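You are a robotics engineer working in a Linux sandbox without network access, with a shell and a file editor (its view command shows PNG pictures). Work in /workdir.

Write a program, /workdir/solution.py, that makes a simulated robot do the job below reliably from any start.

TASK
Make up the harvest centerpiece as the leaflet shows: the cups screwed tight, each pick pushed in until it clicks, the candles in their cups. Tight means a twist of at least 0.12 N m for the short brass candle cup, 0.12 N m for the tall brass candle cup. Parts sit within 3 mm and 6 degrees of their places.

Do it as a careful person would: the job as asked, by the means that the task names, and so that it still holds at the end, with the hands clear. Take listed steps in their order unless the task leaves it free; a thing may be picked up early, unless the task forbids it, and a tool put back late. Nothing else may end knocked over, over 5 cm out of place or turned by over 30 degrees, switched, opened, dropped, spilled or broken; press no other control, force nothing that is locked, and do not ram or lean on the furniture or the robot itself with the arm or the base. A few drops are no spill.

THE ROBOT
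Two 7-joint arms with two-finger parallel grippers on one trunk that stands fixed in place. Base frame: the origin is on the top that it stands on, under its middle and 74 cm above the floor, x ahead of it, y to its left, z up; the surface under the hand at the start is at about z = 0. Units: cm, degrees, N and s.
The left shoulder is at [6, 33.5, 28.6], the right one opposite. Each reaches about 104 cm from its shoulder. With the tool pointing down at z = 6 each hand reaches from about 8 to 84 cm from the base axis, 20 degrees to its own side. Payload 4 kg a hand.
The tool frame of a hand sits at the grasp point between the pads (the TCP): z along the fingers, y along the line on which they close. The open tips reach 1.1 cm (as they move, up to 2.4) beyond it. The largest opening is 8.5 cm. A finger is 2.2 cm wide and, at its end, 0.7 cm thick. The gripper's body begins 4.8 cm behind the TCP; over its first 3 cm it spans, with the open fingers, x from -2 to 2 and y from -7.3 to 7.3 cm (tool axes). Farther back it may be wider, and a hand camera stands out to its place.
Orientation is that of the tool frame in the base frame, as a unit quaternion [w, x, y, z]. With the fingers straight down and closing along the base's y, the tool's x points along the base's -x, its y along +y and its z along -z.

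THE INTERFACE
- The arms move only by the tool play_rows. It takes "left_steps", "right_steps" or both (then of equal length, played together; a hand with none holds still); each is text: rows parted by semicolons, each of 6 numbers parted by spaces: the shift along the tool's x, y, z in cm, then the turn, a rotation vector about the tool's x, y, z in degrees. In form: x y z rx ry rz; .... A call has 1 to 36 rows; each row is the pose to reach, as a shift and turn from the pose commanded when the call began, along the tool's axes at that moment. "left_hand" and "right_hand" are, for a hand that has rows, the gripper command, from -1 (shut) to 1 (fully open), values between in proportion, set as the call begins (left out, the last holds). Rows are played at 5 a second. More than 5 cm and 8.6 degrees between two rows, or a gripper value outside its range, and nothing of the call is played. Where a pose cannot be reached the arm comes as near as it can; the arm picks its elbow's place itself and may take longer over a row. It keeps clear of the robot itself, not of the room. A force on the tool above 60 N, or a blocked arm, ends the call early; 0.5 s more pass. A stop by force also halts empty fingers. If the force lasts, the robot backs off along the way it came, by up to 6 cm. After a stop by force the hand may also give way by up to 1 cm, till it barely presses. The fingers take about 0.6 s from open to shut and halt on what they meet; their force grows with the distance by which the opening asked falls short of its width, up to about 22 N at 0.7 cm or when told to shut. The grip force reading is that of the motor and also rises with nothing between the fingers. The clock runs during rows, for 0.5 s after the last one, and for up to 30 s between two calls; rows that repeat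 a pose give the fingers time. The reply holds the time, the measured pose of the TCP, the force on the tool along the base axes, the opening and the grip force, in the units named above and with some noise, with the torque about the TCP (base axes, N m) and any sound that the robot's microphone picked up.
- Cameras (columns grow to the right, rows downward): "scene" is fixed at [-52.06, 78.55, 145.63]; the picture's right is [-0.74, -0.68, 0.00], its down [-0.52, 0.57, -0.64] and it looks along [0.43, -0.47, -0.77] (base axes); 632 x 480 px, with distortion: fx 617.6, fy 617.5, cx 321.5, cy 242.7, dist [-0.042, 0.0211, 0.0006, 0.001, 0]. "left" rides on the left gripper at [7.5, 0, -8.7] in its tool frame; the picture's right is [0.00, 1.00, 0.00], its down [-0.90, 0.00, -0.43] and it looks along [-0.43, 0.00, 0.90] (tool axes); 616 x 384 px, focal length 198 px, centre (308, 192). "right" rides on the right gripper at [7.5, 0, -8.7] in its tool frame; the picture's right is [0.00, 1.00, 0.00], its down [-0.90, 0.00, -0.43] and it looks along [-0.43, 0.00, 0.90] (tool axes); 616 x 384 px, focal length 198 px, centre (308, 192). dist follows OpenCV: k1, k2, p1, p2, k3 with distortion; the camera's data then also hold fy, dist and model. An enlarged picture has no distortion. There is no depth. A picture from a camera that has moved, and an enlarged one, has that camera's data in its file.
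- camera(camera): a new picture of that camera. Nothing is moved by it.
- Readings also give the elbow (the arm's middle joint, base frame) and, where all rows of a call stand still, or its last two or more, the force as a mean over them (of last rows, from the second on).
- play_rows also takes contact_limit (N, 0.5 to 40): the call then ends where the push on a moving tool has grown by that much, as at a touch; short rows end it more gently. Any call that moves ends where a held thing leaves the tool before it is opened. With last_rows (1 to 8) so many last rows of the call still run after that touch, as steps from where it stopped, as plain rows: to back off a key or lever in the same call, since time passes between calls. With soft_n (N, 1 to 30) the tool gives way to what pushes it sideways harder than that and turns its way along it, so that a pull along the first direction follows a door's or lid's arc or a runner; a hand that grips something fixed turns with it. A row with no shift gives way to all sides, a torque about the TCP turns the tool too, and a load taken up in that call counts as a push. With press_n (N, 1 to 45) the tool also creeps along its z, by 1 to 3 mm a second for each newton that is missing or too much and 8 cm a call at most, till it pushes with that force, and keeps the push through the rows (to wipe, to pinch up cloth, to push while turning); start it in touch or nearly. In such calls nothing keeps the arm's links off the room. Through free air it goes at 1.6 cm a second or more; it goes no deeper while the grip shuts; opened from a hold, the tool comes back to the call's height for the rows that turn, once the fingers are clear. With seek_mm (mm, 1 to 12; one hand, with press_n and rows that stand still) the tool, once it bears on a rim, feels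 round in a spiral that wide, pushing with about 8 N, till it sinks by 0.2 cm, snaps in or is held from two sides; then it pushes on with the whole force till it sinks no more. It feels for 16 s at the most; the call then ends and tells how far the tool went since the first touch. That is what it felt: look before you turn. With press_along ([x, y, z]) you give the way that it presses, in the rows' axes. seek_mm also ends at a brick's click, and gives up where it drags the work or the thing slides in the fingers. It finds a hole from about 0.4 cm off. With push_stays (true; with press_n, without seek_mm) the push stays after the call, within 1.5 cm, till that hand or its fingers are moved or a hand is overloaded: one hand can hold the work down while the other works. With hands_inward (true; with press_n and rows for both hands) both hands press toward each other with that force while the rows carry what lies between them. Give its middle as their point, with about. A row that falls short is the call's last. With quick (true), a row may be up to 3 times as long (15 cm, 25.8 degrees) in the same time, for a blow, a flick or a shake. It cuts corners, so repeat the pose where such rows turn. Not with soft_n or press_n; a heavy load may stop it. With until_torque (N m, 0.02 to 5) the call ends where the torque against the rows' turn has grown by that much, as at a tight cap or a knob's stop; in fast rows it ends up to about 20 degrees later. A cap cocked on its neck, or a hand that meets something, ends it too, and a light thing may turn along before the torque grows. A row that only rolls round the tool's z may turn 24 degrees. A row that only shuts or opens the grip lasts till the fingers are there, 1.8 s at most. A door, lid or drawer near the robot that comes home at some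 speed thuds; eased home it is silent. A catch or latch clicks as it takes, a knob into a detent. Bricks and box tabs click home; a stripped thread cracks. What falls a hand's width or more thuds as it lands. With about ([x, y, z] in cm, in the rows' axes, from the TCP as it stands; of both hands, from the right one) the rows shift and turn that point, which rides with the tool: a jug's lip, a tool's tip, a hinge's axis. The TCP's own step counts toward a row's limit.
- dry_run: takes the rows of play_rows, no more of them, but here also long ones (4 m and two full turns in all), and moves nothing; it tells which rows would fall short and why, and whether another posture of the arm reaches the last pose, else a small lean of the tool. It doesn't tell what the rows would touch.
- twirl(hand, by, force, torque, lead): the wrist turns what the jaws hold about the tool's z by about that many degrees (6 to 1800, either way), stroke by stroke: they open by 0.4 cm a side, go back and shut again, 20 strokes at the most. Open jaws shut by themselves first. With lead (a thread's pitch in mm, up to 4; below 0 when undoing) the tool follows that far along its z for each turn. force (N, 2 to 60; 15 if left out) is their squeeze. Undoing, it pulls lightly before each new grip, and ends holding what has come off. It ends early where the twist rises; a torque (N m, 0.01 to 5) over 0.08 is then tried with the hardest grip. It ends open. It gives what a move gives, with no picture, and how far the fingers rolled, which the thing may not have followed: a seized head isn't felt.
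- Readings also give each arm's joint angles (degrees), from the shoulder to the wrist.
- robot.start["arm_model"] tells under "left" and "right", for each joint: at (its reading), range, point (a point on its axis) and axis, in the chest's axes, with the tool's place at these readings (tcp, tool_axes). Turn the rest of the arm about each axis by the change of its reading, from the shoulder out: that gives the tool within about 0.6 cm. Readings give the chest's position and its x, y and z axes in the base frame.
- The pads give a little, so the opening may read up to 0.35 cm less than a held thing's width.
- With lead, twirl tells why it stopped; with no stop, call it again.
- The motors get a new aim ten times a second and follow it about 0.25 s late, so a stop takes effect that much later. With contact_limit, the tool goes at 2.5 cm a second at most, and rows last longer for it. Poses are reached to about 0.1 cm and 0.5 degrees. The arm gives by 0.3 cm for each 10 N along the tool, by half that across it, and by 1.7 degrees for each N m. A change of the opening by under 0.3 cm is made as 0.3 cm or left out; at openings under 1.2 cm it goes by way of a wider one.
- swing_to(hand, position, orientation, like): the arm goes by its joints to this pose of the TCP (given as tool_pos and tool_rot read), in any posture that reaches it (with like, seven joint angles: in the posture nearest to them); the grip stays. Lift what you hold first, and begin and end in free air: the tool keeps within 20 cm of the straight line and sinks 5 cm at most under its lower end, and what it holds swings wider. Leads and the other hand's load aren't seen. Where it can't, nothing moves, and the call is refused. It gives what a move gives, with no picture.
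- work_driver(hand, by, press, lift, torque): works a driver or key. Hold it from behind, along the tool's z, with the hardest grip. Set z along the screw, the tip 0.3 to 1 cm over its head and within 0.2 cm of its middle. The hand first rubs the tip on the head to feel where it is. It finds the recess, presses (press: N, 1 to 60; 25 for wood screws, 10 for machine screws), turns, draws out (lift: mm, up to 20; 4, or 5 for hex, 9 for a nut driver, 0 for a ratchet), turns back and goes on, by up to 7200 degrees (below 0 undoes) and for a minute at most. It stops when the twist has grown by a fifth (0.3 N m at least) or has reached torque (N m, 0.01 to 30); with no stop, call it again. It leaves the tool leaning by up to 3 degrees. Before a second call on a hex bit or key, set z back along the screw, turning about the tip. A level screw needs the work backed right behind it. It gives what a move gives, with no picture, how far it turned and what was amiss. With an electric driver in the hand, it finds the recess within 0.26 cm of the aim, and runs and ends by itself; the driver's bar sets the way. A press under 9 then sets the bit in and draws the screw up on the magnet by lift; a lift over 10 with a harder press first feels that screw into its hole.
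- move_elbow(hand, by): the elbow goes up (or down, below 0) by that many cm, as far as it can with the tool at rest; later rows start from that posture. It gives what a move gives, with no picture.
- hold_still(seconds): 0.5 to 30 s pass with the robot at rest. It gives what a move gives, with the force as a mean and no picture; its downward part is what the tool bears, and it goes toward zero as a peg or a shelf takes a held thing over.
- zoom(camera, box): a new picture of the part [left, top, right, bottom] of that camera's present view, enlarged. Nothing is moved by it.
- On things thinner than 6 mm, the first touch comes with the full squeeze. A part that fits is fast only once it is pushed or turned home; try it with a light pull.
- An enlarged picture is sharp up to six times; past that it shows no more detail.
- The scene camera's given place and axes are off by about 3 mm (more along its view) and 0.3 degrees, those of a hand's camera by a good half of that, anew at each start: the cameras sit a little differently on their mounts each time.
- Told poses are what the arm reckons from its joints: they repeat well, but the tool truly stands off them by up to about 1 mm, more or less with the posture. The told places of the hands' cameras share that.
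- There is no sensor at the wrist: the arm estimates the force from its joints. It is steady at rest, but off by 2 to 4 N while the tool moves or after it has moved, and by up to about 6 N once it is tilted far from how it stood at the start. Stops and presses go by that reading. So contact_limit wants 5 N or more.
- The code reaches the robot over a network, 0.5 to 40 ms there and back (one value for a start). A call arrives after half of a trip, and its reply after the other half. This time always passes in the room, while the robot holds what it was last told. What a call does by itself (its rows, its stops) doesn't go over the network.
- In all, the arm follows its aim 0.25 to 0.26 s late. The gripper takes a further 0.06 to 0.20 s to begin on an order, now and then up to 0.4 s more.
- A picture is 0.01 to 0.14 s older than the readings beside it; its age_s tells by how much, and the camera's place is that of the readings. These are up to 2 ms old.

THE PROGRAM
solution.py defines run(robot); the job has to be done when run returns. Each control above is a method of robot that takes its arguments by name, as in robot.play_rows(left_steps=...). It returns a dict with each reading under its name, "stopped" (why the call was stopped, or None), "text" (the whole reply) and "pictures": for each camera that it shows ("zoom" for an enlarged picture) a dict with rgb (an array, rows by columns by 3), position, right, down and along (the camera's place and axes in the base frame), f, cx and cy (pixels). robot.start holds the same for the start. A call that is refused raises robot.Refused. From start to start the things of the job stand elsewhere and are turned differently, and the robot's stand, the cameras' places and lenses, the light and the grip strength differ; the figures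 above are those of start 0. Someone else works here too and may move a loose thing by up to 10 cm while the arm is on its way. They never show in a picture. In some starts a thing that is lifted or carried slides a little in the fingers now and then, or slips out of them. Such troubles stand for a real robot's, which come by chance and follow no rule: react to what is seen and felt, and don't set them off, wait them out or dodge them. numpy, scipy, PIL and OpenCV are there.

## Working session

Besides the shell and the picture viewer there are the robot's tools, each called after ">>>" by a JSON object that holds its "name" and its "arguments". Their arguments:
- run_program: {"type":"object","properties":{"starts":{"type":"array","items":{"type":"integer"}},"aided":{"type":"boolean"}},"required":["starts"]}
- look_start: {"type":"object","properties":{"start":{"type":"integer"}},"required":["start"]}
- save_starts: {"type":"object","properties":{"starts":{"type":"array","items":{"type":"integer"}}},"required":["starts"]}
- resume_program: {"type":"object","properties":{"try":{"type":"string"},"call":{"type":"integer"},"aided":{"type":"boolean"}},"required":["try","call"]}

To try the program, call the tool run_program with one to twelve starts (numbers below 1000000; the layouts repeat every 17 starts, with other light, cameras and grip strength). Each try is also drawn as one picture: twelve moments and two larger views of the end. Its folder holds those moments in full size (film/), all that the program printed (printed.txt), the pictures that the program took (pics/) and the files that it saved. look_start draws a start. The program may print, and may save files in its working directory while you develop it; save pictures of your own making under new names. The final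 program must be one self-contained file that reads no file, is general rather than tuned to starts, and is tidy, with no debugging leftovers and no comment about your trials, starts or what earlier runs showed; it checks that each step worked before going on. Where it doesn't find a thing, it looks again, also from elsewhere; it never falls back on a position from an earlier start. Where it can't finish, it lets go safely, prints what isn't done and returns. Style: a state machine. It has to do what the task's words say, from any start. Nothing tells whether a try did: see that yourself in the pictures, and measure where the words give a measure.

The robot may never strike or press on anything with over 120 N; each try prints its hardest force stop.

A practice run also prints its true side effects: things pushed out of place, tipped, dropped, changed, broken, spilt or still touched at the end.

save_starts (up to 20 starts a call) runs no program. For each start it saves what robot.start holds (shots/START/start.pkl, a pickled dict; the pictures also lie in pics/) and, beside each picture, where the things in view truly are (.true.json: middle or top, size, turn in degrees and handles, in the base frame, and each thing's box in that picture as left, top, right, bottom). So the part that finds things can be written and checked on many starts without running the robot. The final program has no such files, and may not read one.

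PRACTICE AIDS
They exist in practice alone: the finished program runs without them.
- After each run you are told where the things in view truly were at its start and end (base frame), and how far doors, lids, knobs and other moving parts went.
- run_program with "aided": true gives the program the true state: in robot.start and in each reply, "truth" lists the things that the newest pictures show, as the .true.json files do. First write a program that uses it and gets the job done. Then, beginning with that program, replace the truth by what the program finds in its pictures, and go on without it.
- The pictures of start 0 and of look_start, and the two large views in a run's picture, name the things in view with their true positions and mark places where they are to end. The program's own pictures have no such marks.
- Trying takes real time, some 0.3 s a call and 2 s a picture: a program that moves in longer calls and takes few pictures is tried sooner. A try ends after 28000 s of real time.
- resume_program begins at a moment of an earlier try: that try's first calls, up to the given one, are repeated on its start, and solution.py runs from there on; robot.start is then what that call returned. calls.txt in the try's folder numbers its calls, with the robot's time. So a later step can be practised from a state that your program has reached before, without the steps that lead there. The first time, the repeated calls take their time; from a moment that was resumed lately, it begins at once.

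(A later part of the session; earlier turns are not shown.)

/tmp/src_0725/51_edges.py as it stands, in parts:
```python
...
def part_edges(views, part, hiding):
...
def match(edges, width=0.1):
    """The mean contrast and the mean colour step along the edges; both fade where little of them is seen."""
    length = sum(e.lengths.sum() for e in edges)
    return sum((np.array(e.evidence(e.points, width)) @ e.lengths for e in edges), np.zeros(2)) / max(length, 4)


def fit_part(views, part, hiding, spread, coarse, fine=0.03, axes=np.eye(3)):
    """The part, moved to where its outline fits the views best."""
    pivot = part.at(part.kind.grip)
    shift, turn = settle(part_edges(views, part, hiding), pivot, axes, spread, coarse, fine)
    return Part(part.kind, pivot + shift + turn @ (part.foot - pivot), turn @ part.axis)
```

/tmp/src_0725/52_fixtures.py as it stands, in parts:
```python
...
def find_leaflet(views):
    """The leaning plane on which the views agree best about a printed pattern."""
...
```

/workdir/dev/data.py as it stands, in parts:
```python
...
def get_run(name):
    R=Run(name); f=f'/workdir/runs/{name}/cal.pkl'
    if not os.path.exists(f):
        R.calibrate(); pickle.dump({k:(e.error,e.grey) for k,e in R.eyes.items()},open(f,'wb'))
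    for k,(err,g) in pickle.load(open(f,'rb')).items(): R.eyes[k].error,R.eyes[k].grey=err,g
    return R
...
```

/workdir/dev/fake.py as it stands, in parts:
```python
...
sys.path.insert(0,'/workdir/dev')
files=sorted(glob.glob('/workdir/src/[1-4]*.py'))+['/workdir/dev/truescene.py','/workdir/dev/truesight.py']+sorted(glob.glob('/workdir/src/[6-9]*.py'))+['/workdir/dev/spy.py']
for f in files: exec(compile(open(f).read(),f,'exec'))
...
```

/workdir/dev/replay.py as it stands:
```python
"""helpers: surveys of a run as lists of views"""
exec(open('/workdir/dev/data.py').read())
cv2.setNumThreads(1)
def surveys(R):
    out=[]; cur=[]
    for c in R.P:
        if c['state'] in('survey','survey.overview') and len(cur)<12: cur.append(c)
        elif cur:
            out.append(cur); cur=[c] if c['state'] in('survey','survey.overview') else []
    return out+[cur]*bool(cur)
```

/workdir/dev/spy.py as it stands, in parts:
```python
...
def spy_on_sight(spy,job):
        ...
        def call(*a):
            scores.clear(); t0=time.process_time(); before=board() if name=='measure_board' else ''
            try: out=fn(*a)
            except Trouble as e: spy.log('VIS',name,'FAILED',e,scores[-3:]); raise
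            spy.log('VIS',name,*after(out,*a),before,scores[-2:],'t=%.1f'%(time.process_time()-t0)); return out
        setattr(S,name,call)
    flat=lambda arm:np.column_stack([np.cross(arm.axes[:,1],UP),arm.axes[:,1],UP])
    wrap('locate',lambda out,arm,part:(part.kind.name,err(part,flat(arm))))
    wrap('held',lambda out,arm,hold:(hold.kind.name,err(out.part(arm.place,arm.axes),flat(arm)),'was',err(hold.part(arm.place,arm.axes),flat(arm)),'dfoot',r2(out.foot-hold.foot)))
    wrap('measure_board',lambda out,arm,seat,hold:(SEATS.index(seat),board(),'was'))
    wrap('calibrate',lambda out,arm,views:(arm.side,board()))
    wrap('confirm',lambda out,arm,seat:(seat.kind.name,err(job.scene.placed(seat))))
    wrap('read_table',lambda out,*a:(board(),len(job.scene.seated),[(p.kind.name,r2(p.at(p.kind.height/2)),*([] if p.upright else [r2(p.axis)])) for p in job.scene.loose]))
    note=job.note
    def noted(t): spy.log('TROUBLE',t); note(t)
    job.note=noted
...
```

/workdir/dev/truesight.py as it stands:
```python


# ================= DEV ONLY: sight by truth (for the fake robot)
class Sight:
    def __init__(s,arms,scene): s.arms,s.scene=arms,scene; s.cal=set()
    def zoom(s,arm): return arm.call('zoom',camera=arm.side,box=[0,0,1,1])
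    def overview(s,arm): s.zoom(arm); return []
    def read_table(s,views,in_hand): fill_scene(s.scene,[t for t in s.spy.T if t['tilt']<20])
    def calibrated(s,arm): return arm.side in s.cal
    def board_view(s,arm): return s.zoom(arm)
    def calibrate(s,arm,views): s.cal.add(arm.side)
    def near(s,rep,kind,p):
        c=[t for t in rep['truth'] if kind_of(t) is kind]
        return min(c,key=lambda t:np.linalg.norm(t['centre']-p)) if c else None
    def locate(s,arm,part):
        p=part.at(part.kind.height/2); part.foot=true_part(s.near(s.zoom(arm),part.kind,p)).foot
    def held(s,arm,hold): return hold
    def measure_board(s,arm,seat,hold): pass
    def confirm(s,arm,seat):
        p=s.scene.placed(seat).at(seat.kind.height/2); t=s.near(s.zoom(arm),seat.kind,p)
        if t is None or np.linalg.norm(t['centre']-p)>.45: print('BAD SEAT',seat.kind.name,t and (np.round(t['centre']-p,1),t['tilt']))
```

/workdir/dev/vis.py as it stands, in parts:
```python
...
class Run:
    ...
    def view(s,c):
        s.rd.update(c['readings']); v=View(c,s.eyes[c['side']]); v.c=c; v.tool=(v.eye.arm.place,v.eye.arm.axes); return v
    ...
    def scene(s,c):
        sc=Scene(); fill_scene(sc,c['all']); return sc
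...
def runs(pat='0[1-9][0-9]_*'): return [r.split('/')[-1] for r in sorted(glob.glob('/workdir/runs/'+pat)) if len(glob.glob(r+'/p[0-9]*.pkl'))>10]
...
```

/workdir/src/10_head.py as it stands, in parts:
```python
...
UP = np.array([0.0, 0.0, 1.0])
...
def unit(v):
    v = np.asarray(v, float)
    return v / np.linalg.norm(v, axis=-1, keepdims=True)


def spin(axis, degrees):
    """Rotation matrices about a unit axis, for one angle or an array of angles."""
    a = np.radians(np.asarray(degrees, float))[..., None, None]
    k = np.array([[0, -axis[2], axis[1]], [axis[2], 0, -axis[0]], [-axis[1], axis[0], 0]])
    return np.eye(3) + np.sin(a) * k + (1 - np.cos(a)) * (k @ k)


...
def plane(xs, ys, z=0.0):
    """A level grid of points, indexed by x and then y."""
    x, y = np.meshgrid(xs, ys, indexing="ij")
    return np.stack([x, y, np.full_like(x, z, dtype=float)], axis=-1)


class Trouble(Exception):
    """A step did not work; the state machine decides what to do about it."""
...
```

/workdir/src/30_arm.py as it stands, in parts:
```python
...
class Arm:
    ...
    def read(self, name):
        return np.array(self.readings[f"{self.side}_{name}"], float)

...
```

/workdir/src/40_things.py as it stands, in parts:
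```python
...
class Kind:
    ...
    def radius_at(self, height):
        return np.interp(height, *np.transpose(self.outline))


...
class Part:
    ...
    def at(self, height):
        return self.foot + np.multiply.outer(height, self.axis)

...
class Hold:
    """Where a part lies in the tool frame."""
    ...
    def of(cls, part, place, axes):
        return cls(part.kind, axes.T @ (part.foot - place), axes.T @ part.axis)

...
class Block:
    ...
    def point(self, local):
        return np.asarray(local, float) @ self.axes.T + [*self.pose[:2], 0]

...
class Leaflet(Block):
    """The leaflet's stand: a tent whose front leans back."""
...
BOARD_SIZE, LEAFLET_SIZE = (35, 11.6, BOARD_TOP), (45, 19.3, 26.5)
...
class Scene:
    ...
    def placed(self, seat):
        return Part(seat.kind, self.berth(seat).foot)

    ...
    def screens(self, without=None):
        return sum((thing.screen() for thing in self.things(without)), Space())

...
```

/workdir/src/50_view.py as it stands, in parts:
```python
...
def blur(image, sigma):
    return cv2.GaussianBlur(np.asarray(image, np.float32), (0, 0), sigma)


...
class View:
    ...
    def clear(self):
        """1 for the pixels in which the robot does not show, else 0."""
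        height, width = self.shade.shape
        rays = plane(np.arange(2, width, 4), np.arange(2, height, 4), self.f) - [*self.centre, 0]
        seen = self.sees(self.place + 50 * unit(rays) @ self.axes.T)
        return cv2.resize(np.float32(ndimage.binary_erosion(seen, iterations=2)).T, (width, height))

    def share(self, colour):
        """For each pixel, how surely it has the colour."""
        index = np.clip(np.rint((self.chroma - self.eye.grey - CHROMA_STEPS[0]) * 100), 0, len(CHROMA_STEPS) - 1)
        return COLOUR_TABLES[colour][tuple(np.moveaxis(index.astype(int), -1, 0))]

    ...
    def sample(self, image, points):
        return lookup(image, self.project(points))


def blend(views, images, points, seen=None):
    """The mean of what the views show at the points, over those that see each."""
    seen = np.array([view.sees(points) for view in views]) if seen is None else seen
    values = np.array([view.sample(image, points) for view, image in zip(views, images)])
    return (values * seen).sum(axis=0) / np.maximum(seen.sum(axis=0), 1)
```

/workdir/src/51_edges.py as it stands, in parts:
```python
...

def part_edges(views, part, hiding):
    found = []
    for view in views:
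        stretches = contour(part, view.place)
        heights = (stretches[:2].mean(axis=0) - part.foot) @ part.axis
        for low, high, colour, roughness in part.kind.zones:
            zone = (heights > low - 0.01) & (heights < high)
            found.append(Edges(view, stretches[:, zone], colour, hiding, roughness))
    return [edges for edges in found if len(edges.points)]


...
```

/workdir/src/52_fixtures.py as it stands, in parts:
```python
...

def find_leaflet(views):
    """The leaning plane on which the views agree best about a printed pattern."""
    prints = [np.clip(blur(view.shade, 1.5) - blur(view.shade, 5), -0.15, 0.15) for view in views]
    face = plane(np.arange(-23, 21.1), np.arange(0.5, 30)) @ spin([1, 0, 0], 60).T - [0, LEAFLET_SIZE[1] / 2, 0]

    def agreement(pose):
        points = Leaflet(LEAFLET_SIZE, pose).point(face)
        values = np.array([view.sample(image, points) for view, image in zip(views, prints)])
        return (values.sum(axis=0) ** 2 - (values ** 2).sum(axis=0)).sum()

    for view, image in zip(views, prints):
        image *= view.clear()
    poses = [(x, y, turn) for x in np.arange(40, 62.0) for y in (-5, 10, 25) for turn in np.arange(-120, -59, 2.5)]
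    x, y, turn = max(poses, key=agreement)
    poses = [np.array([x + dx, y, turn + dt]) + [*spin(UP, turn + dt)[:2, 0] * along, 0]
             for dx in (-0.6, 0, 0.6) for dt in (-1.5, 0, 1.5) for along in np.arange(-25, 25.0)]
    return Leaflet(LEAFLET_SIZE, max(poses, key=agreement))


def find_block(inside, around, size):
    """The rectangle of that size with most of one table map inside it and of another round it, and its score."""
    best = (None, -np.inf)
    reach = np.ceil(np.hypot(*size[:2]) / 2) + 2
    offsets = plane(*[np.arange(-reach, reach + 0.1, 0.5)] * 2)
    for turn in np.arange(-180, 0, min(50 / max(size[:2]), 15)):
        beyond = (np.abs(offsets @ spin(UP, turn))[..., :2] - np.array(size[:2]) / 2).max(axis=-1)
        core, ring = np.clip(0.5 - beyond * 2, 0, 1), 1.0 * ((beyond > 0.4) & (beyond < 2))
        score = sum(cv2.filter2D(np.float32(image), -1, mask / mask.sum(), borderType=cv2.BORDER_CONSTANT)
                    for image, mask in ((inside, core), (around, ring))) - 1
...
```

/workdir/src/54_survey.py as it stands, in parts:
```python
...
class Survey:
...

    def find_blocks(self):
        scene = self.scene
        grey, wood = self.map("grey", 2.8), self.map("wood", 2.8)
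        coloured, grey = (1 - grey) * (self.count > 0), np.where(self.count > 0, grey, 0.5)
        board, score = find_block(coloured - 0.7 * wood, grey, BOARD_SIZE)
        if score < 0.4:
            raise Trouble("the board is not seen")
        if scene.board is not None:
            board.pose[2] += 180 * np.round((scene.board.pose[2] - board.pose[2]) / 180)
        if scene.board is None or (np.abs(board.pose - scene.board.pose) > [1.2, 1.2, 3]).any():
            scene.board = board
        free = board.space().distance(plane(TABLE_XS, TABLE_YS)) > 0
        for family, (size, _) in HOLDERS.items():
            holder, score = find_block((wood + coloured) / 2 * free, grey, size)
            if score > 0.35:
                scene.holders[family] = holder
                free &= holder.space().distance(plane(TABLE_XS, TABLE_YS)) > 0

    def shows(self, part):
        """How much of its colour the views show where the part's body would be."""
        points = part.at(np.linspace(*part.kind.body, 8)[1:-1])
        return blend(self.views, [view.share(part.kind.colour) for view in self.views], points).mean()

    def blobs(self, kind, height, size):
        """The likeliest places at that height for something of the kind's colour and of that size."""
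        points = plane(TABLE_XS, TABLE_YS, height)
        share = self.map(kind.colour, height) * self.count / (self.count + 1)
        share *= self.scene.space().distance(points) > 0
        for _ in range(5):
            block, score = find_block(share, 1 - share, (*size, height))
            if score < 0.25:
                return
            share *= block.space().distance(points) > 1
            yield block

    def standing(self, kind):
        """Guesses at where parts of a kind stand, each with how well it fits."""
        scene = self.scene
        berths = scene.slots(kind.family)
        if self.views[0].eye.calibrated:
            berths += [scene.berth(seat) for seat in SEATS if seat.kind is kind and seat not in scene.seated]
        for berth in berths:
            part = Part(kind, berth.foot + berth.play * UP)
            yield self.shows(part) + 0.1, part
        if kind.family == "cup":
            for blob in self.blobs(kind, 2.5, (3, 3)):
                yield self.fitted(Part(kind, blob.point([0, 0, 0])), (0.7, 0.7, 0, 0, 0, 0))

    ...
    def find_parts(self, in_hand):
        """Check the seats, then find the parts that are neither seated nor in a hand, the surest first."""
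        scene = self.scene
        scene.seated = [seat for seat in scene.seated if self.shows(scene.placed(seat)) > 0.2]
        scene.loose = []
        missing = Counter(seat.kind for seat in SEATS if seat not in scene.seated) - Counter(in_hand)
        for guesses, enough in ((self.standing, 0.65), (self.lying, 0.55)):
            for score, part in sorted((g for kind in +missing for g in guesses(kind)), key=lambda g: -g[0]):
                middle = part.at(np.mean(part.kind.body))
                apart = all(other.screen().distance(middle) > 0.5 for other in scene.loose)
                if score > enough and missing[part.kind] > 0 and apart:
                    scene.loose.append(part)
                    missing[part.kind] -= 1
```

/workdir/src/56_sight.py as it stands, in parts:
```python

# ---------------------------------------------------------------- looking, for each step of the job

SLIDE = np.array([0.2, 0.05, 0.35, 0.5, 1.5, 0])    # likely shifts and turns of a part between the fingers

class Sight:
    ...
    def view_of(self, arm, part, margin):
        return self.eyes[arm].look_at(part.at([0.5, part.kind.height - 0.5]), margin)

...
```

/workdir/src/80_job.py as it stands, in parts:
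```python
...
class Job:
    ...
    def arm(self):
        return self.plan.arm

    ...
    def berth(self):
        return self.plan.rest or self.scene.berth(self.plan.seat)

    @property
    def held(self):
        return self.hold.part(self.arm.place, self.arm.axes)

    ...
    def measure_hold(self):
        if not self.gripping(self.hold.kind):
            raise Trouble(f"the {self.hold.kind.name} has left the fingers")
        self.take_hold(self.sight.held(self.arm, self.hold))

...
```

View /workdir/dev/a.png

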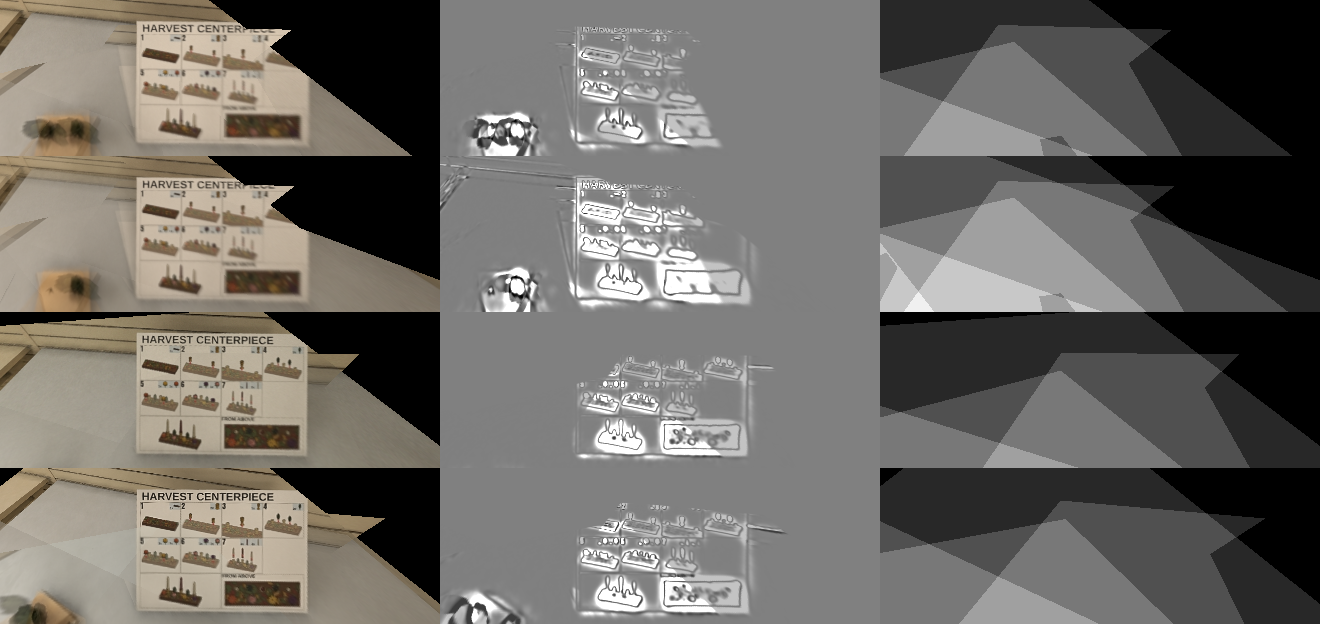

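```bash
cd /workdir && cat > dev/sub.py <<'EOF'
def sub(f,a,b):
    f='/workdir/'+f; s=open(f).read(); assert s.count(a)==1,(f,s.count(a),a); open(f,'w').write(s.replace(a,b))
def between(f,a,b,new):
    f='/workdir/'+f; s=open(f).read(); i=s.index(a); j=s.index(b,i) if b else len(s); open(f,'w').write(s[:i]+new+s[j:])
EOF
python3 - <<'EOF'
exec(open('/workdir/dev/sub.py').read())
between('src/52_fixtures.py','def find_leaflet','def find_block','''def find_leaflet(views):
    """The leaning plane on which the views agree about a print, slid along till its dark photograph fits."""
    prints = [np.clip(blur(view.shade, 1.5) - blur(view.shade, 5), -0.12, 0.12) * view.clear() for view in views]
    darks = [np.clip(np.median(view.shade) - view.shade, 0, 0.8) for view in views]

    def face(pose, across, up):
        return Leaflet(LEAFLET_SIZE, pose).point(plane(across, up) @ spin([1, 0, 0], 60).T - [0, LEAFLET_SIZE[1] / 2, 0])

    def agreement(pose):
        points = face(pose, np.arange(-21, 22.0), np.arange(0.5, 30))
        values = np.array([view.sample(image, points) for view, image in zip(views, prints)])
        return (values.sum(axis=0) ** 2 - (values ** 2).sum(axis=0)).sum()

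    def photograph(pose):
        inside, beside = (blend(views, darks, face(pose, across, np.arange(3, 8.0))).mean()
                          for across in (np.arange(2, 19.5), [-1.5, -0.5, 0.5, 20.5, 21.5, 22.5]))
        return inside - beside

    pose = max((np.array([x, y, turn]) for x in np.arange(40, 62.0) for y in (-5, 10, 25)
                for turn in np.arange(-120, -59, 2.5)), key=agreement)
    for reach in (35, 4):
        along = np.append(spin(UP, pose[2])[:2, 0], 0)
        pose = max(pose + np.outer(np.arange(-reach, reach, 0.7), along), key=photograph)
        pose = max((pose + [x, 0, turn] for x in np.arange(-2.5, 2.6, 0.5) for turn in range(-4, 5)), key=agreement)
    return Leaflet(LEAFLET_SIZE, pose)


''')
between('src/54_survey.py','    def shows(','    def blobs','''    def shows(self, part):
        """How much of its colour the views show in the part's body, and the part shifted to where that is most."""
        kind = part.kind
        heights = np.linspace(*kind.body, 8)[1:-1]
        ring = spin(UP, np.arange(0, 360, 90))[:, :, 0]
        inside = part.at(heights) + 0.6 * kind.radius_at(heights)[:, None] * ring[:, None]
        shifts = plane(*[np.arange(-1.6, 1.7, 0.4)] * 2).reshape(-1, 3)
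        shares = [view.share(kind.colour) for view in self.views]
        scores = blend(self.views, shares, inside + shifts[:, None, None]).mean(axis=(1, 2))
        weights = np.exp(30 * (scores - scores.max()))
        return scores.max(), Part(kind, part.foot + weights @ shifts / weights.sum())

''')
sub('src/54_survey.py','''            part = Part(kind, berth.foot + berth.play * UP)
            yield self.shows(part) + 0.1, part
''','''            yield self.shows(Part(kind, berth.foot + berth.play * UP))
''')
sub('src/54_survey.py','''        scene.seated = [seat for seat in scene.seated if self.shows(scene.placed(seat)) > 0.2]
''','''        scene.seated = [seat for seat in scene.seated
                        if seat.kind.family != "candle" or self.shows(scene.placed(seat))[0] > 0.3]
''')
sub('src/54_survey.py','"""Check the seats, then find','"""Check the candles, then find')
sub('src/51_edges.py','def part_edges(views, part, hiding):','def part_edges(views, part, hiding, above=0):')
sub('src/51_edges.py','zone = (heights > low - 0.01)','zone = (heights > max(low, above) - 0.01)')
f='src/56_sight.py'
between(f,'SLIDE =','class Sight','')
sub(f,'''------- looking, for each step of the job

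class''','''------- looking, for each step of the job

class''')
between(f,'    def held(','    def measure_board','''    def held(self, arm, hold, doubtful):
        """Measure how far a part has slid along its axis, and in case of doubt also across it."""
        part = hold.part(arm.place, arm.axes)
        views, hiding = [self.view_of(arm, part, 2)], self.scene.screens()
        across = unit(np.cross(arm.axes[:, 1], part.axis))
        axes = np.column_stack([across, np.cross(part.axis, across), part.axis])
        found = fit_part(views, part, hiding, (0.2 * doubtful, 0, 0.35, 0, 2 * doubtful, 0), 0.15, axes=axes)
        if match(part_edges(views, found, hiding), 0.05)[1] < 0.08:
            raise Trouble(f"the {hold.kind.name} is not seen in the fingers")
        return Hold.of(found, arm.place, arm.axes)

''')
f='src/80_job.py'
sub(f,'self.sight.held(self.arm, self.hold))','self.sight.held(self.arm, self.hold, self.fumbles > 0 or not self.plan.part.upright))')
sub('dev/truesight.py','def held(s,arm,hold)','def held(s,arm,hold,d)')
sub('dev/spy.py',"lambda out,arm,hold:(","lambda out,arm,hold,d:(")
EOF
cat > /tmp/v5.py <<'EOF'
exec(open('/workdir/dev/replay.py').read())
for name in runs(sys.argv[1]):
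    R=get_run(name); SV=surveys(R); out=name
    for k in range(min(2,len(SV))):
        V=[R.view(c) for c in SV[k] if c['f']<300]; true=R.scene(SV[k][-1]).leaflet
        if len(V)>3: out+=' | %d views %s'%(len(V),(find_leaflet(V).pose-true.pose).round(1))
    print(out,flush=True); R.P=None
EOF
(OMP_NUM_THREADS=1 timeout 500 python3 /tmp/v5.py '01[58]*' > /tmp/f1.txt 2>&1 & OMP_NUM_THREADS=1 timeout 500 python3 /tmp/v5.py '016*' > /tmp/f2.txt 2>&1; wait; cat /tmp/f1.txt /tmp/f2.txt)
```

```text
015_start1 | 4 views [0.1 0.  1.5]
015_start10 | 4 views [-19.1  50.6  27. ]
015_start13 | 4 views [-0.3  0.5  0. ]
015_start5 | 4 views [-0.9  0.3 -1. ] | 4 views [-0.9  1.  -1. ]
018_start0 | 4 views [-0.4 -0.7 -0.5] | 6 views [-0.5  1.   0.5]
018_start21 | 4 views [-0.4  0.6  0. ] | 6 views [-0.4  0.6  0. ]
018_start25 | 4 views [-0.3  0.5  0. ] | 4 views [-0.3  0.5  0.5]
018_start26 | 4 views [-0.4  0.3 -1. ] | 6 views [-0.4  0.3 -1. ]
016_start20 | 6 views [-0.4  0.8  0.5] | 6 views [-0.4  0.8  0.5]
016_start21 | 6 views [-0.9  0.6 -1. ] | 6 views [-0.4  0.6 -1. ]
016_start23 | 6 views [-0.1  0.4  0. ] | 6 views [-0.1  0.4  0. ]
016_start24 | 6 views [-0.   0.2  0. ] | 6 views [-0.   0.2  0. ]
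016_start25 | 6 views [-0.3  0.5 -0.5] | 6 views [-0.3  0.5 -0.5]
016_start26 | 6 views [-0.4  0.3  0. ]
```

```bash
cd /workdir; ls; ls src dev runs; wc -l src/*.py
```

```text
dev
pics
runs
shots
solution.py
src
start0
dev:
a.png
b.png
build.sh
data.py
e1.py
e2.py
e3.py
e4.py
e5.py
e6.py
e7.py
e8.py
evalfit.py
evalheld.py
evalheld2.py
evalsurvey.py
expl.py
fake.py
held.png
kin.py
layouts.py
leaf.py
lg.sh
lib0.py
locate.png
m0.png
m12.png
m6.png
mont.py
offline.py
pics.py
reach.py
refine.py
replay.py
slides.py
spy.py
sub.py
truescene.py
truesight.py
truthworld.py
u.py
vis.py
vs.sh
x1.py

runs:
002_start0
003_start1
004_start0
005_start0
006_start0
007_start0
008_start0
009_start0
010_start0
011_start0
012_start0
012_start17
013_start0
014_start1
014_start10
014_start11
014_start13
014_start2
014_start5
015_start1
015_start10
015_start13
015_start5
016_start20
016_start21
016_start23
016_start24
016_start25
016_start26
017_start21
018_start0
018_start21
018_start25
018_start26

src:
10_head.py
20_kin.py
30_arm.py
40_things.py
50_view.py
51_edges.py
52_fixtures.py
54_survey.py
56_sight.py
60_plan.py
80_job.py
   58 src/10_head.py
  164 src/20_kin.py
  186 src/30_arm.py
  248 src/40_things.py
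  154 src/50_view.py
   94 src/51_edges.py
  109 src/52_fixtures.py
  105 src/54_survey.py
   94 src/56_sight.py
  183 src/60_plan.py
  366 src/80_job.py
 1761 total
```

```bash
cd /workdir; cat src/10_head.py src/20_kin.py src/30_arm.py
```

```text
"""Assemble the harvest centerpiece: screw on the cups, click in the picks, set in the candles.

Units are cm, degrees, N and s.  Places are in the robot's base frame unless a name says otherwise.
"""
from collections import Counter
from contextlib import suppress
from dataclasses import dataclass, field
from enum import Enum, auto

import cv2
import numpy as np
from scipy import ndimage
from scipy.optimize import least_squares
from scipy.spatial.transform import Rotation

UP = np.array([0.0, 0.0, 1.0])
TOOL_DOWN = np.diag([-1.0, 1.0, -1.0])


def unit(v):
    v = np.asarray(v, float)
    return v / np.linalg.norm(v, axis=-1, keepdims=True)


def spin(axis, degrees):
    """Rotation matrices about a unit axis, for one angle or an array of angles."""
    a = np.radians(np.asarray(degrees, float))[..., None, None]
    k = np.array([[0, -axis[2], axis[1]], [axis[2], 0, -axis[0]], [-axis[1], axis[0], 0]])
    return np.eye(3) + np.sin(a) * k + (1 - np.cos(a)) * (k @ k)


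def attitude(heading, lean=0.0):
    """Tool axes with the camera facing along `heading` and the fingers leaning that way by `lean`."""
    return spin(UP, heading) @ spin([0, -1, 0], lean) @ TOOL_DOWN


def angle_between(a, b):
    return float(np.degrees(np.arccos(np.clip(unit(a) @ unit(b), -1, 1))))


def upright_frame(axis):
    """The smallest rotation that takes UP to the axis."""
    hinge = np.cross(UP, axis)
    return spin(unit(hinge) if np.linalg.norm(hinge) > 1e-9 else [1, 0, 0], angle_between(UP, axis))


def plane(xs, ys, z=0.0):
    """A level grid of points, indexed by x and then y."""
    x, y = np.meshgrid(xs, ys, indexing="ij")
    return np.stack([x, y, np.full_like(x, z, dtype=float)], axis=-1)


class Trouble(Exception):
    """A step did not work; the state machine decides what to do about it."""


class Refusal(Trouble):
    """The robot refused a call and did not move."""


# ---------------------------------------------------------------- kinematics and clearance

class Chain:
    """Kinematics of one arm, for many postures at once."""

    def __init__(self, model, chest):
        self.readings = np.array(model["at"], float)
        self.limits = np.array(model["range"], float)
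        self.points = np.array(model["point"], float) + chest
        self.axes = unit(model["axis"])
        self.tcp = np.array(model["tcp"], float) + chest
        self.tool = Rotation.from_matrix(np.array(model["tool_axes"], float).T).as_matrix()
        self.shoulder = np.array([*self.points[0, :2], self.points[1, 2]])
        self.upper = np.linalg.norm(self.points[3] - self.points[1])
        self.fore = np.linalg.norm(self.points[5] - self.points[3])
        self.hand = np.linalg.norm(self.tcp - self.points[5])
        self.sense = np.sign(self.axes[0, 2])

    def forward(self, q):
        """TCP places, tool axes, joint places and joint axes."""
        q = np.atleast_2d(q)
        turn, shift = np.tile(np.eye(3), (len(q), 1, 1)), np.zeros((len(q), 3))
        points, axes = np.empty((len(q), 7, 3)), np.empty((len(q), 7, 3))
        for i in range(7):
            points[:, i] = turn @ self.points[i] + shift
            axes[:, i] = turn @ self.axes[i]
            turn = turn @ spin(self.axes[i], q[:, i] - self.readings[i])
            shift = points[:, i] - turn @ self.points[i]
        return turn @ self.tcp + shift, turn @ self.tool, points, axes

    def inverse(self, place, axes):
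        """Elbow-up postures for the poses, and by how many degrees each stays inside its limits."""
        place, axes = np.reshape(place, (-1, 3)), np.reshape(axes, (-1, 3, 3))
        wrist = place - self.hand * axes[:, :, 2] - self.shoulder
        span = np.linalg.norm(wrist, axis=1)
        a, b = self.upper, self.fore
        bend = np.degrees(np.arccos(np.clip((span ** 2 - a * a - b * b) / (2 * a * b), -1, 0.999)))
        rise = np.degrees(np.arccos(np.clip((span ** 2 + a * a - b * b) / (2 * a * span), -1, 1)))
        bearing = np.degrees(np.arctan2(wrist[:, 1], wrist[:, 0]))
        pitch = np.degrees(np.arccos(wrist[:, 2] / span)) - rise
        forearm = spin(UP, bearing) @ spin([0, 1, 0], pitch + bend)
        rest = forearm.transpose(0, 2, 1) @ axes @ spin(UP, 180)
        q = np.stack([self.sense * bearing, pitch, 0 * span, bend,
                      -self.sense * np.degrees(np.arctan2(rest[:, 1, 2], rest[:, 0, 2])),
                      np.degrees(np.arccos(np.clip(rest[:, 2, 2], -1, 1))),
                      -self.sense * np.degrees(np.arctan2(rest[:, 2, 1], -rest[:, 2, 0]))], axis=1)
        free = [0, 1, 3, 4, 5, 6]
        for _ in range(5):
            tcp, tool, points, hinges = self.forward(q)
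            twist = Rotation.from_matrix(axes @ tool.transpose(0, 2, 1)).as_rotvec()
            error = np.concatenate([(place - tcp) / 30, twist], axis=1)
            jac = np.concatenate([np.cross(hinges, tcp[:, None] - points) / 30, hinges], axis=2)[:, free]
            step = np.linalg.solve(jac @ jac.transpose(0, 2, 1) + 1e-5 * np.eye(6), jac @ error[..., None])
            q[:, free] += np.degrees(np.clip(step[..., 0], -0.2, 0.2))
        q = (q + 180) % 360 - 180
        room = np.minimum(q - self.limits[:, 0], self.limits[:, 1] - q).min(axis=1)
        room = np.minimum(room, np.minimum(q[:, 3] - 8, q[:, 5] - 8))
        return q, np.where(np.linalg.norm(error, axis=1) < 2e-3, room, -99.0)

    def spheres(self, q, opening=8.5, load=()):
        """Balls that cover the hand, its load, the forearm and the upper arm: centres and radii."""
        tcp, tool, points, _ = self.forward(q)
        balls = np.array(hand_balls(opening) + list(load))
        along = np.linspace(0, 1, 8)[None, :, None]
        centres = [tcp[:, None] + np.einsum("nij,sj->nsi", tool, balls[:, :3]),
                   points[:, 5:6] + along * (points[:, 3:4] - points[:, 5:6]),
                   points[:, 3:4] + along[:, 1:] * (points[:, 1:2] - points[:, 3:4])]
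        radii = [balls[:, 3], [5.3, 4.3, 4.3, 4.3, 4.4, 4.6, 5.2, 6.3], [5.6, 5, 5, 5, 5, 5.6, 6.2]]
        return np.concatenate(centres, axis=1), np.concatenate(radii)


def finger_reach(opening):
    """How far the finger tips stand beyond the TCP."""
    return 2.45 - 1.35 * (opening / 8.5) ** 2.5


def hand_balls(opening):
    """The gripper, its camera and the wrist as balls (x, y, z, radius) in the tool frame."""
    tip, half = finger_reach(opening), opening / 2
    balls = [(0, 0, z, 4.0) for z in (-12.5, -16, -20, -24, -27)]
    balls += [(0, 0, -6.9, 2.1), (-4.6, 0, -9, 1.7), (-4.6, 0, -11, 1.7), (8, 0, -9.7, 2), (5.3, 0, -11.5, 1)]
    balls += [(5.5, y, -14.8, 2.1) for y in (-3, 0, 3)]
    for s in (-1, 1):
        balls += [(x, s * (half + 0.6), tip - back, 0.7) for x in (-0.5, 0.5) for back in (0.6, 1.7, 2.9)]
        balls += [(x, s * (half + 0.8), tip - 4.5, 1.0) for x in (-1, 1)]
        balls += [(0, s * (half + 2.0), tip - 5.2, 1.4), (0, s * (half / 2 + 4.1), tip / 2 - 6.4, 1.5),
                  (0, s * 5.8, -7.9, 1.6), (0, s * 2.4, -7, 2.1)]
    return balls


class Space:
    """What an arm has to keep clear of: rods, boxes and the flat bounds of the work place."""

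    def __init__(self, rods=(), boxes=(), bounds=()):
        self.rods, self.boxes, self.bounds = list(rods), list(boxes), list(bounds)

    def __add__(self, other):
        return Space(self.rods + other.rods, self.boxes + other.boxes, self.bounds + other.bounds)

    def distance(self, points):
        nearest = np.full(points.shape[:-1], 99.0)
        for a, b, radius in self.rods:
            nearest = np.minimum(nearest, rod_distance(points, np.asarray(a), np.asarray(b)) - radius)
        for centre, axes, half in self.boxes:
            out = np.abs((points - centre) @ axes) - half
            gap = np.linalg.norm(np.maximum(out, 0), axis=-1) + np.minimum(out.max(axis=-1), 0)
            nearest = np.minimum(nearest, gap)
        for normal, offset in self.bounds:
            nearest = np.minimum(nearest, points @ np.asarray(normal, float) - offset)
        return nearest

    def crossed(self, origin, points):
        """Which of the straight lines from the origin to the points pass through a rod or a box."""
        ways = points - origin
        hit = np.zeros(len(points), bool)
        for a, b, radius in self.rods:
            for centre in np.linspace(a, b, int(np.linalg.norm(np.subtract(b, a)) / radius * 1.5) + 2):
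                hit |= rod_distance(centre, origin, points) < radius
        for centre, axes, half in self.boxes:
            start, local = (origin - centre) @ axes, ways @ axes + 1e-9
            low, high = (-half - start) / local, (half - start) / local
            enter, leave = np.minimum(low, high).max(axis=1), np.maximum(low, high).min(axis=1)
            hit |= (enter < leave) & (enter < 0.995) & (leave > 0)
        return hit


def rod_distance(points, a, b):
    way, rel = b - a, points - a
    share = np.clip((rel * way).sum(axis=-1) / ((way * way).sum(axis=-1) + 1e-9), 0, 1)
    return np.linalg.norm(rel - share[..., None] * way, axis=-1)


# The robot's own parts are drawn 1 cm too large, since it keeps that far from itself.
POST = Space(rods=[((-0.5, 0, 10), (-16.4, 0, 73), 2.8), ((-16.4, 0, 73), (-13, 0, 97), 8.0),
                   ((0, 0, -1), (0, 0, 0), 5.6), ((0, 0, 0), (0, 0, 7), 4.4)],
             boxes=[(np.array([-1.8, 0, 9.1]), np.eye(3), np.array([10.2, 3.2, 2.1]))])


def column(chain):
    """The part of an arm that never moves out of the way."""
    return Space(rods=[(chain.shoulder * [1, 1, 0], chain.shoulder - [0, 0, 3], 5.8),
                       (chain.shoulder, chain.shoulder, 7.2)])


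def body(chain, q):
    """A resting arm as an obstacle."""
    tcp, tool, points, _ = (a[0] for a in chain.forward(q))
    return column(chain) + Space(rods=[
        (points[1], points[3], 6.4), (points[3], points[3], 7.4), (points[3], points[5], 5.8),
        (points[5], tcp - 6 * tool[:, 2], 6.0), (tcp + tool @ [0, -4, -3], tcp + tool @ [0, 4, -3], 5.5),
        (tcp + tool @ [6, 0, -11], tcp + tool @ [5, 0, -14], 6.0)])


def clearances(chain, q, space, opening=8.5, load=()):
    """For each posture, the gap of each ball to the space and to the arm's own column and upper arm."""
    centres, radii = chain.spheres(q, opening, load)
    gaps = space.distance(centres)
    outer = centres[:, :-14]
    own = np.minimum(column(chain).distance(outer), rod_distance(outer, centres[:, -8:-7], centres[:, -1:]) - 6.0)
    gaps[:, :-14] = np.minimum(gaps[:, :-14], own)
    return gaps - radii


# ---------------------------------------------------------------- moving an arm

CLIMB = 7


class Router:
    """Finds a way for an arm's joints round all obstacles, by growing a tree from each end."""
    MARGIN = 2.5
    WEIGHTS = np.array([2, 2, 1, 2, 1, 1, 0.5])
    dice = np.random.default_rng(0)

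    def __init__(self, arm, goal, space):
        self.arm, self.space, self.ends = arm, space, np.array([arm.joints, goal])
        self.end_gaps = arm.gaps(self.ends, space) - 0.15

    def clear(self, starts, stops):
        """Which straight legs keep their distance; near the ends they may be as close as the ends are."""
        starts, stops = np.broadcast_arrays(np.atleast_2d(starts), np.atleast_2d(stops))
        ok = np.ones(len(starts), bool)
        for spacing in (12, 1.0):
            if ok.any():
                count = int(np.abs((stops - starts)[ok] * self.WEIGHTS / 2).max() / spacing) + 3
                q = np.linspace(starts[ok], stops[ok], count, axis=1)
                away = np.abs(q[:, :, None] - self.ends)[..., :6].max(axis=-1)
                need = np.minimum((self.end_gaps + 0.06 * away).min(axis=-1), self.MARGIN)
                ok[ok] = (self.arm.gaps(q.reshape(-1, 7), self.space).reshape(need.shape) >= need).all(axis=1)
        return ok

    def nearest(self, nodes, postures):
        return np.argmin(np.linalg.norm((postures[:, None] - nodes) * self.WEIGHTS, axis=2), axis=1)

    def grow(self, tree, spread):
        """Add branches of random lengths to a tree, a list of paths from its root, and return them."""
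        tips, limits = np.array([path[-1] for path in tree]), self.arm.chain.limits
        aims = self.ends[0] + self.dice.random((48, 1)) * (self.ends[1] - self.ends[0])
        aims += spread * self.dice.normal(size=(48, 7)) * [1, 0.8, 0, 1, 0.5, 1, 1.5]
        aims = np.clip(aims, limits[:, 0] + 7, limits[:, 1] - 3)
        stems = self.nearest(tips, aims)
        way = aims - tips[stems]
        aims = tips[stems] + way * np.minimum(1, self.dice.uniform(3, 25, (48, 1)) / np.abs(way).max(axis=1)[:, None])
        branches = [tree[k] + [aim] for k, aim, ok in zip(stems, aims, self.clear(tips[stems], aims)) if ok]
        tree += branches
        return branches

    def shortened(self, path):
        stops, k = [], 0
        while k < len(path) - 1:
            k += 1 + max(np.flatnonzero(self.clear(path[k], path[k + 1:])), default=0)
            stops.append(path[k])
        return stops

    def find(self):
        """The postures to pass, the goal last; each leg is a straight line of the joints."""
        if self.clear(*self.ends)[0]:
            return [self.ends[1]]
        trees = [[[self.ends[0]]], [[self.ends[1]]]]
        for turn in range(70):
            branches, other = self.grow(trees[turn % 2], 12 + turn / 2), trees[1 - turn % 2]
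            if branches:
                tips, far = np.array([path[-1] for path in branches]), np.array([path[-1] for path in other])
                mates = self.nearest(far, tips)
                paths = [np.array(path + other[k][::-1])[::-1 if turn % 2 else 1]
                         for path, k, ok in zip(branches, mates, self.clear(tips, far[mates])) if ok]
                if paths:
                    return self.shortened(min(paths, key=lambda p: np.abs(np.diff(p, axis=0) * self.WEIGHTS).sum()))
        raise Trouble(f"no clear way for the {self.arm.side} arm")


class Arm:
    """One arm with its gripper: readings, short straight moves and planned swings."""

    def __init__(self, robot, side, readings):
        self.robot, self.side, self.readings = robot, side, readings
        self.chain = Chain(robot.start["arm_model"][side], np.array(robot.start["chest position"], float))
        self.other, self.load, self.clicked = None, (), False

    @classmethod
    def pair(cls, robot):
        readings = dict(robot.start)
        left, right = cls(robot, "left", readings), cls(robot, "right", readings)
        left.other, right.other = right, left
        return left, right

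    def read(self, name):
        return np.array(self.readings[f"{self.side}_{name}"], float)

    @property
    def place(self):
        return self.read("tool_pos")

    @property
    def axes(self):
        return Rotation.from_quat(np.roll(self.read("tool_rot"), -1)).as_matrix()

    @property
    def joints(self):
        return self.read("joint angles")

    @property
    def opening(self):
        return float(self.read("width"))

    def call(self, control, **arguments):
        try:
            reply = getattr(self.robot, control)(**arguments)
        except self.robot.Refused as refusal:
            raise Refusal(f"{control} of the {self.side} arm was refused: {refusal}") from None
        self.readings.update({k: v for k, v in reply.items() if k.startswith(("left_", "right_"))})
        self.clicked |= any(line.startswith("heard") and ("snap" in line or "click" in line)
                            for line in reply["text"].splitlines())
        return reply

    def rows(self, place, axes, step, rest):
        """The straight way to a pose as rows for play_rows, with `rest` rows that stand still."""
        shift = self.axes.T @ (place - self.place)
        turn = Rotation.from_matrix(self.axes.T @ axes).as_rotvec(degrees=True)
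        count = int(np.clip(np.ceil(max(np.linalg.norm(shift) / step, np.linalg.norm(turn) / 5)), 1, 36 - rest))
        shares = list(np.arange(1, count + 1) / count) + [1.0] * rest
        return "; ".join(" ".join(f"{v:.3f}" for v in s * np.r_[shift, turn]) for s in shares)

    def move(self, place=None, axes=None, step=2.0, rest=1, opening=None, **options):
        place = self.place if place is None else np.asarray(place, float)
        axes = self.axes if axes is None else axes
        options[f"{self.side}_steps"] = self.rows(place, axes, step, rest)
        if opening is not None:
            options[f"{self.side}_hand"] = float(np.clip(opening / 4.26 - 1, -1, 1))
        return self.call("play_rows", **options)

    def go(self, place, axes=None, within=0.3, step=2.0, **options):
        """Move through free air and make sure that the pose was reached."""
        axes = self.axes if axes is None else axes
        for _ in range(3):
            reply = self.move(place, axes, step, **options)
            if reply["stopped"]:
                raise Trouble(reply["stopped"])
            if np.linalg.norm(self.place - place) <= within:
                return
        if np.linalg.norm(self.place - place) > 0.3:
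            raise Trouble(f"the {self.side} arm falls short of {np.round(place, 1)}")

    def fingers(self, opening):
        return self.move(opening=opening, rest=4)

    def gaps(self, q, space):
        return clearances(self.chain, q, space, self.opening, self.load).min(axis=1)

    def headroom(self, place, axes, space):
        """How far the tool can go straight up from a pose near the table, at most CLIMB."""
        heights = np.arange(CLIMB + 1 if place[2] < 25 else 1)
        q, room = self.chain.inverse(place + np.outer(heights, UP), np.tile(axes, (len(heights), 1, 1)))
        gaps = self.gaps(q, space)
        return np.cumprod(((room > 1.5) & (gaps > min(gaps[0] - 0.1, 1.5)))[1:]).sum()

    def swing(self, goal, space):
        """Rise clear of the table, then go to a posture by the joints, round everything in the space."""
        climb = self.headroom(self.place, self.axes, space)
        if climb:
            self.go(self.place + climb * UP, within=0.5)
        for stop in Router(self, np.asarray(goal, float), space).find():
            self.leg(stop)

    def reach(self, place, axes, space):
        """Go to a pose near the table, the last of the way straight down."""
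        above = place + self.headroom(place, axes, space) * UP
        self.swing(self.chain.inverse(above, axes)[0][0], space)
        self.go(place, axes, step=1.5, contact_limit=15)

    def leg(self, goal):
        """A straight line of the joints, in halves where the robot won't take it at one stroke."""
        start, reply = self.joints, None
        length = np.abs(goal - start).max()
        if length < 0.5:
            return
        way, tools = self.chain.forward(np.linspace(start, goal, 20))[:2]
        if rod_distance(way, way[0], way[-1]).max() < 10 and way[[0, -1], 2].min() - way[:, 2].min() < 3:
            with suppress(Refusal):
                reply = self.call("swing_to", hand=self.side, position=way[-1].tolist(), like=goal.tolist(),
                                  orientation=np.roll(Rotation.from_matrix(tools[-1]).as_quat(), 1).tolist())
        if reply is None and length < 6:
            reply = self.move(way[-1], tools[-1], step=1)
        if reply is None:
            self.leg((start + goal) / 2)
            self.leg(goal)
        elif reply["stopped"]:
            raise Trouble(reply["stopped"])
```

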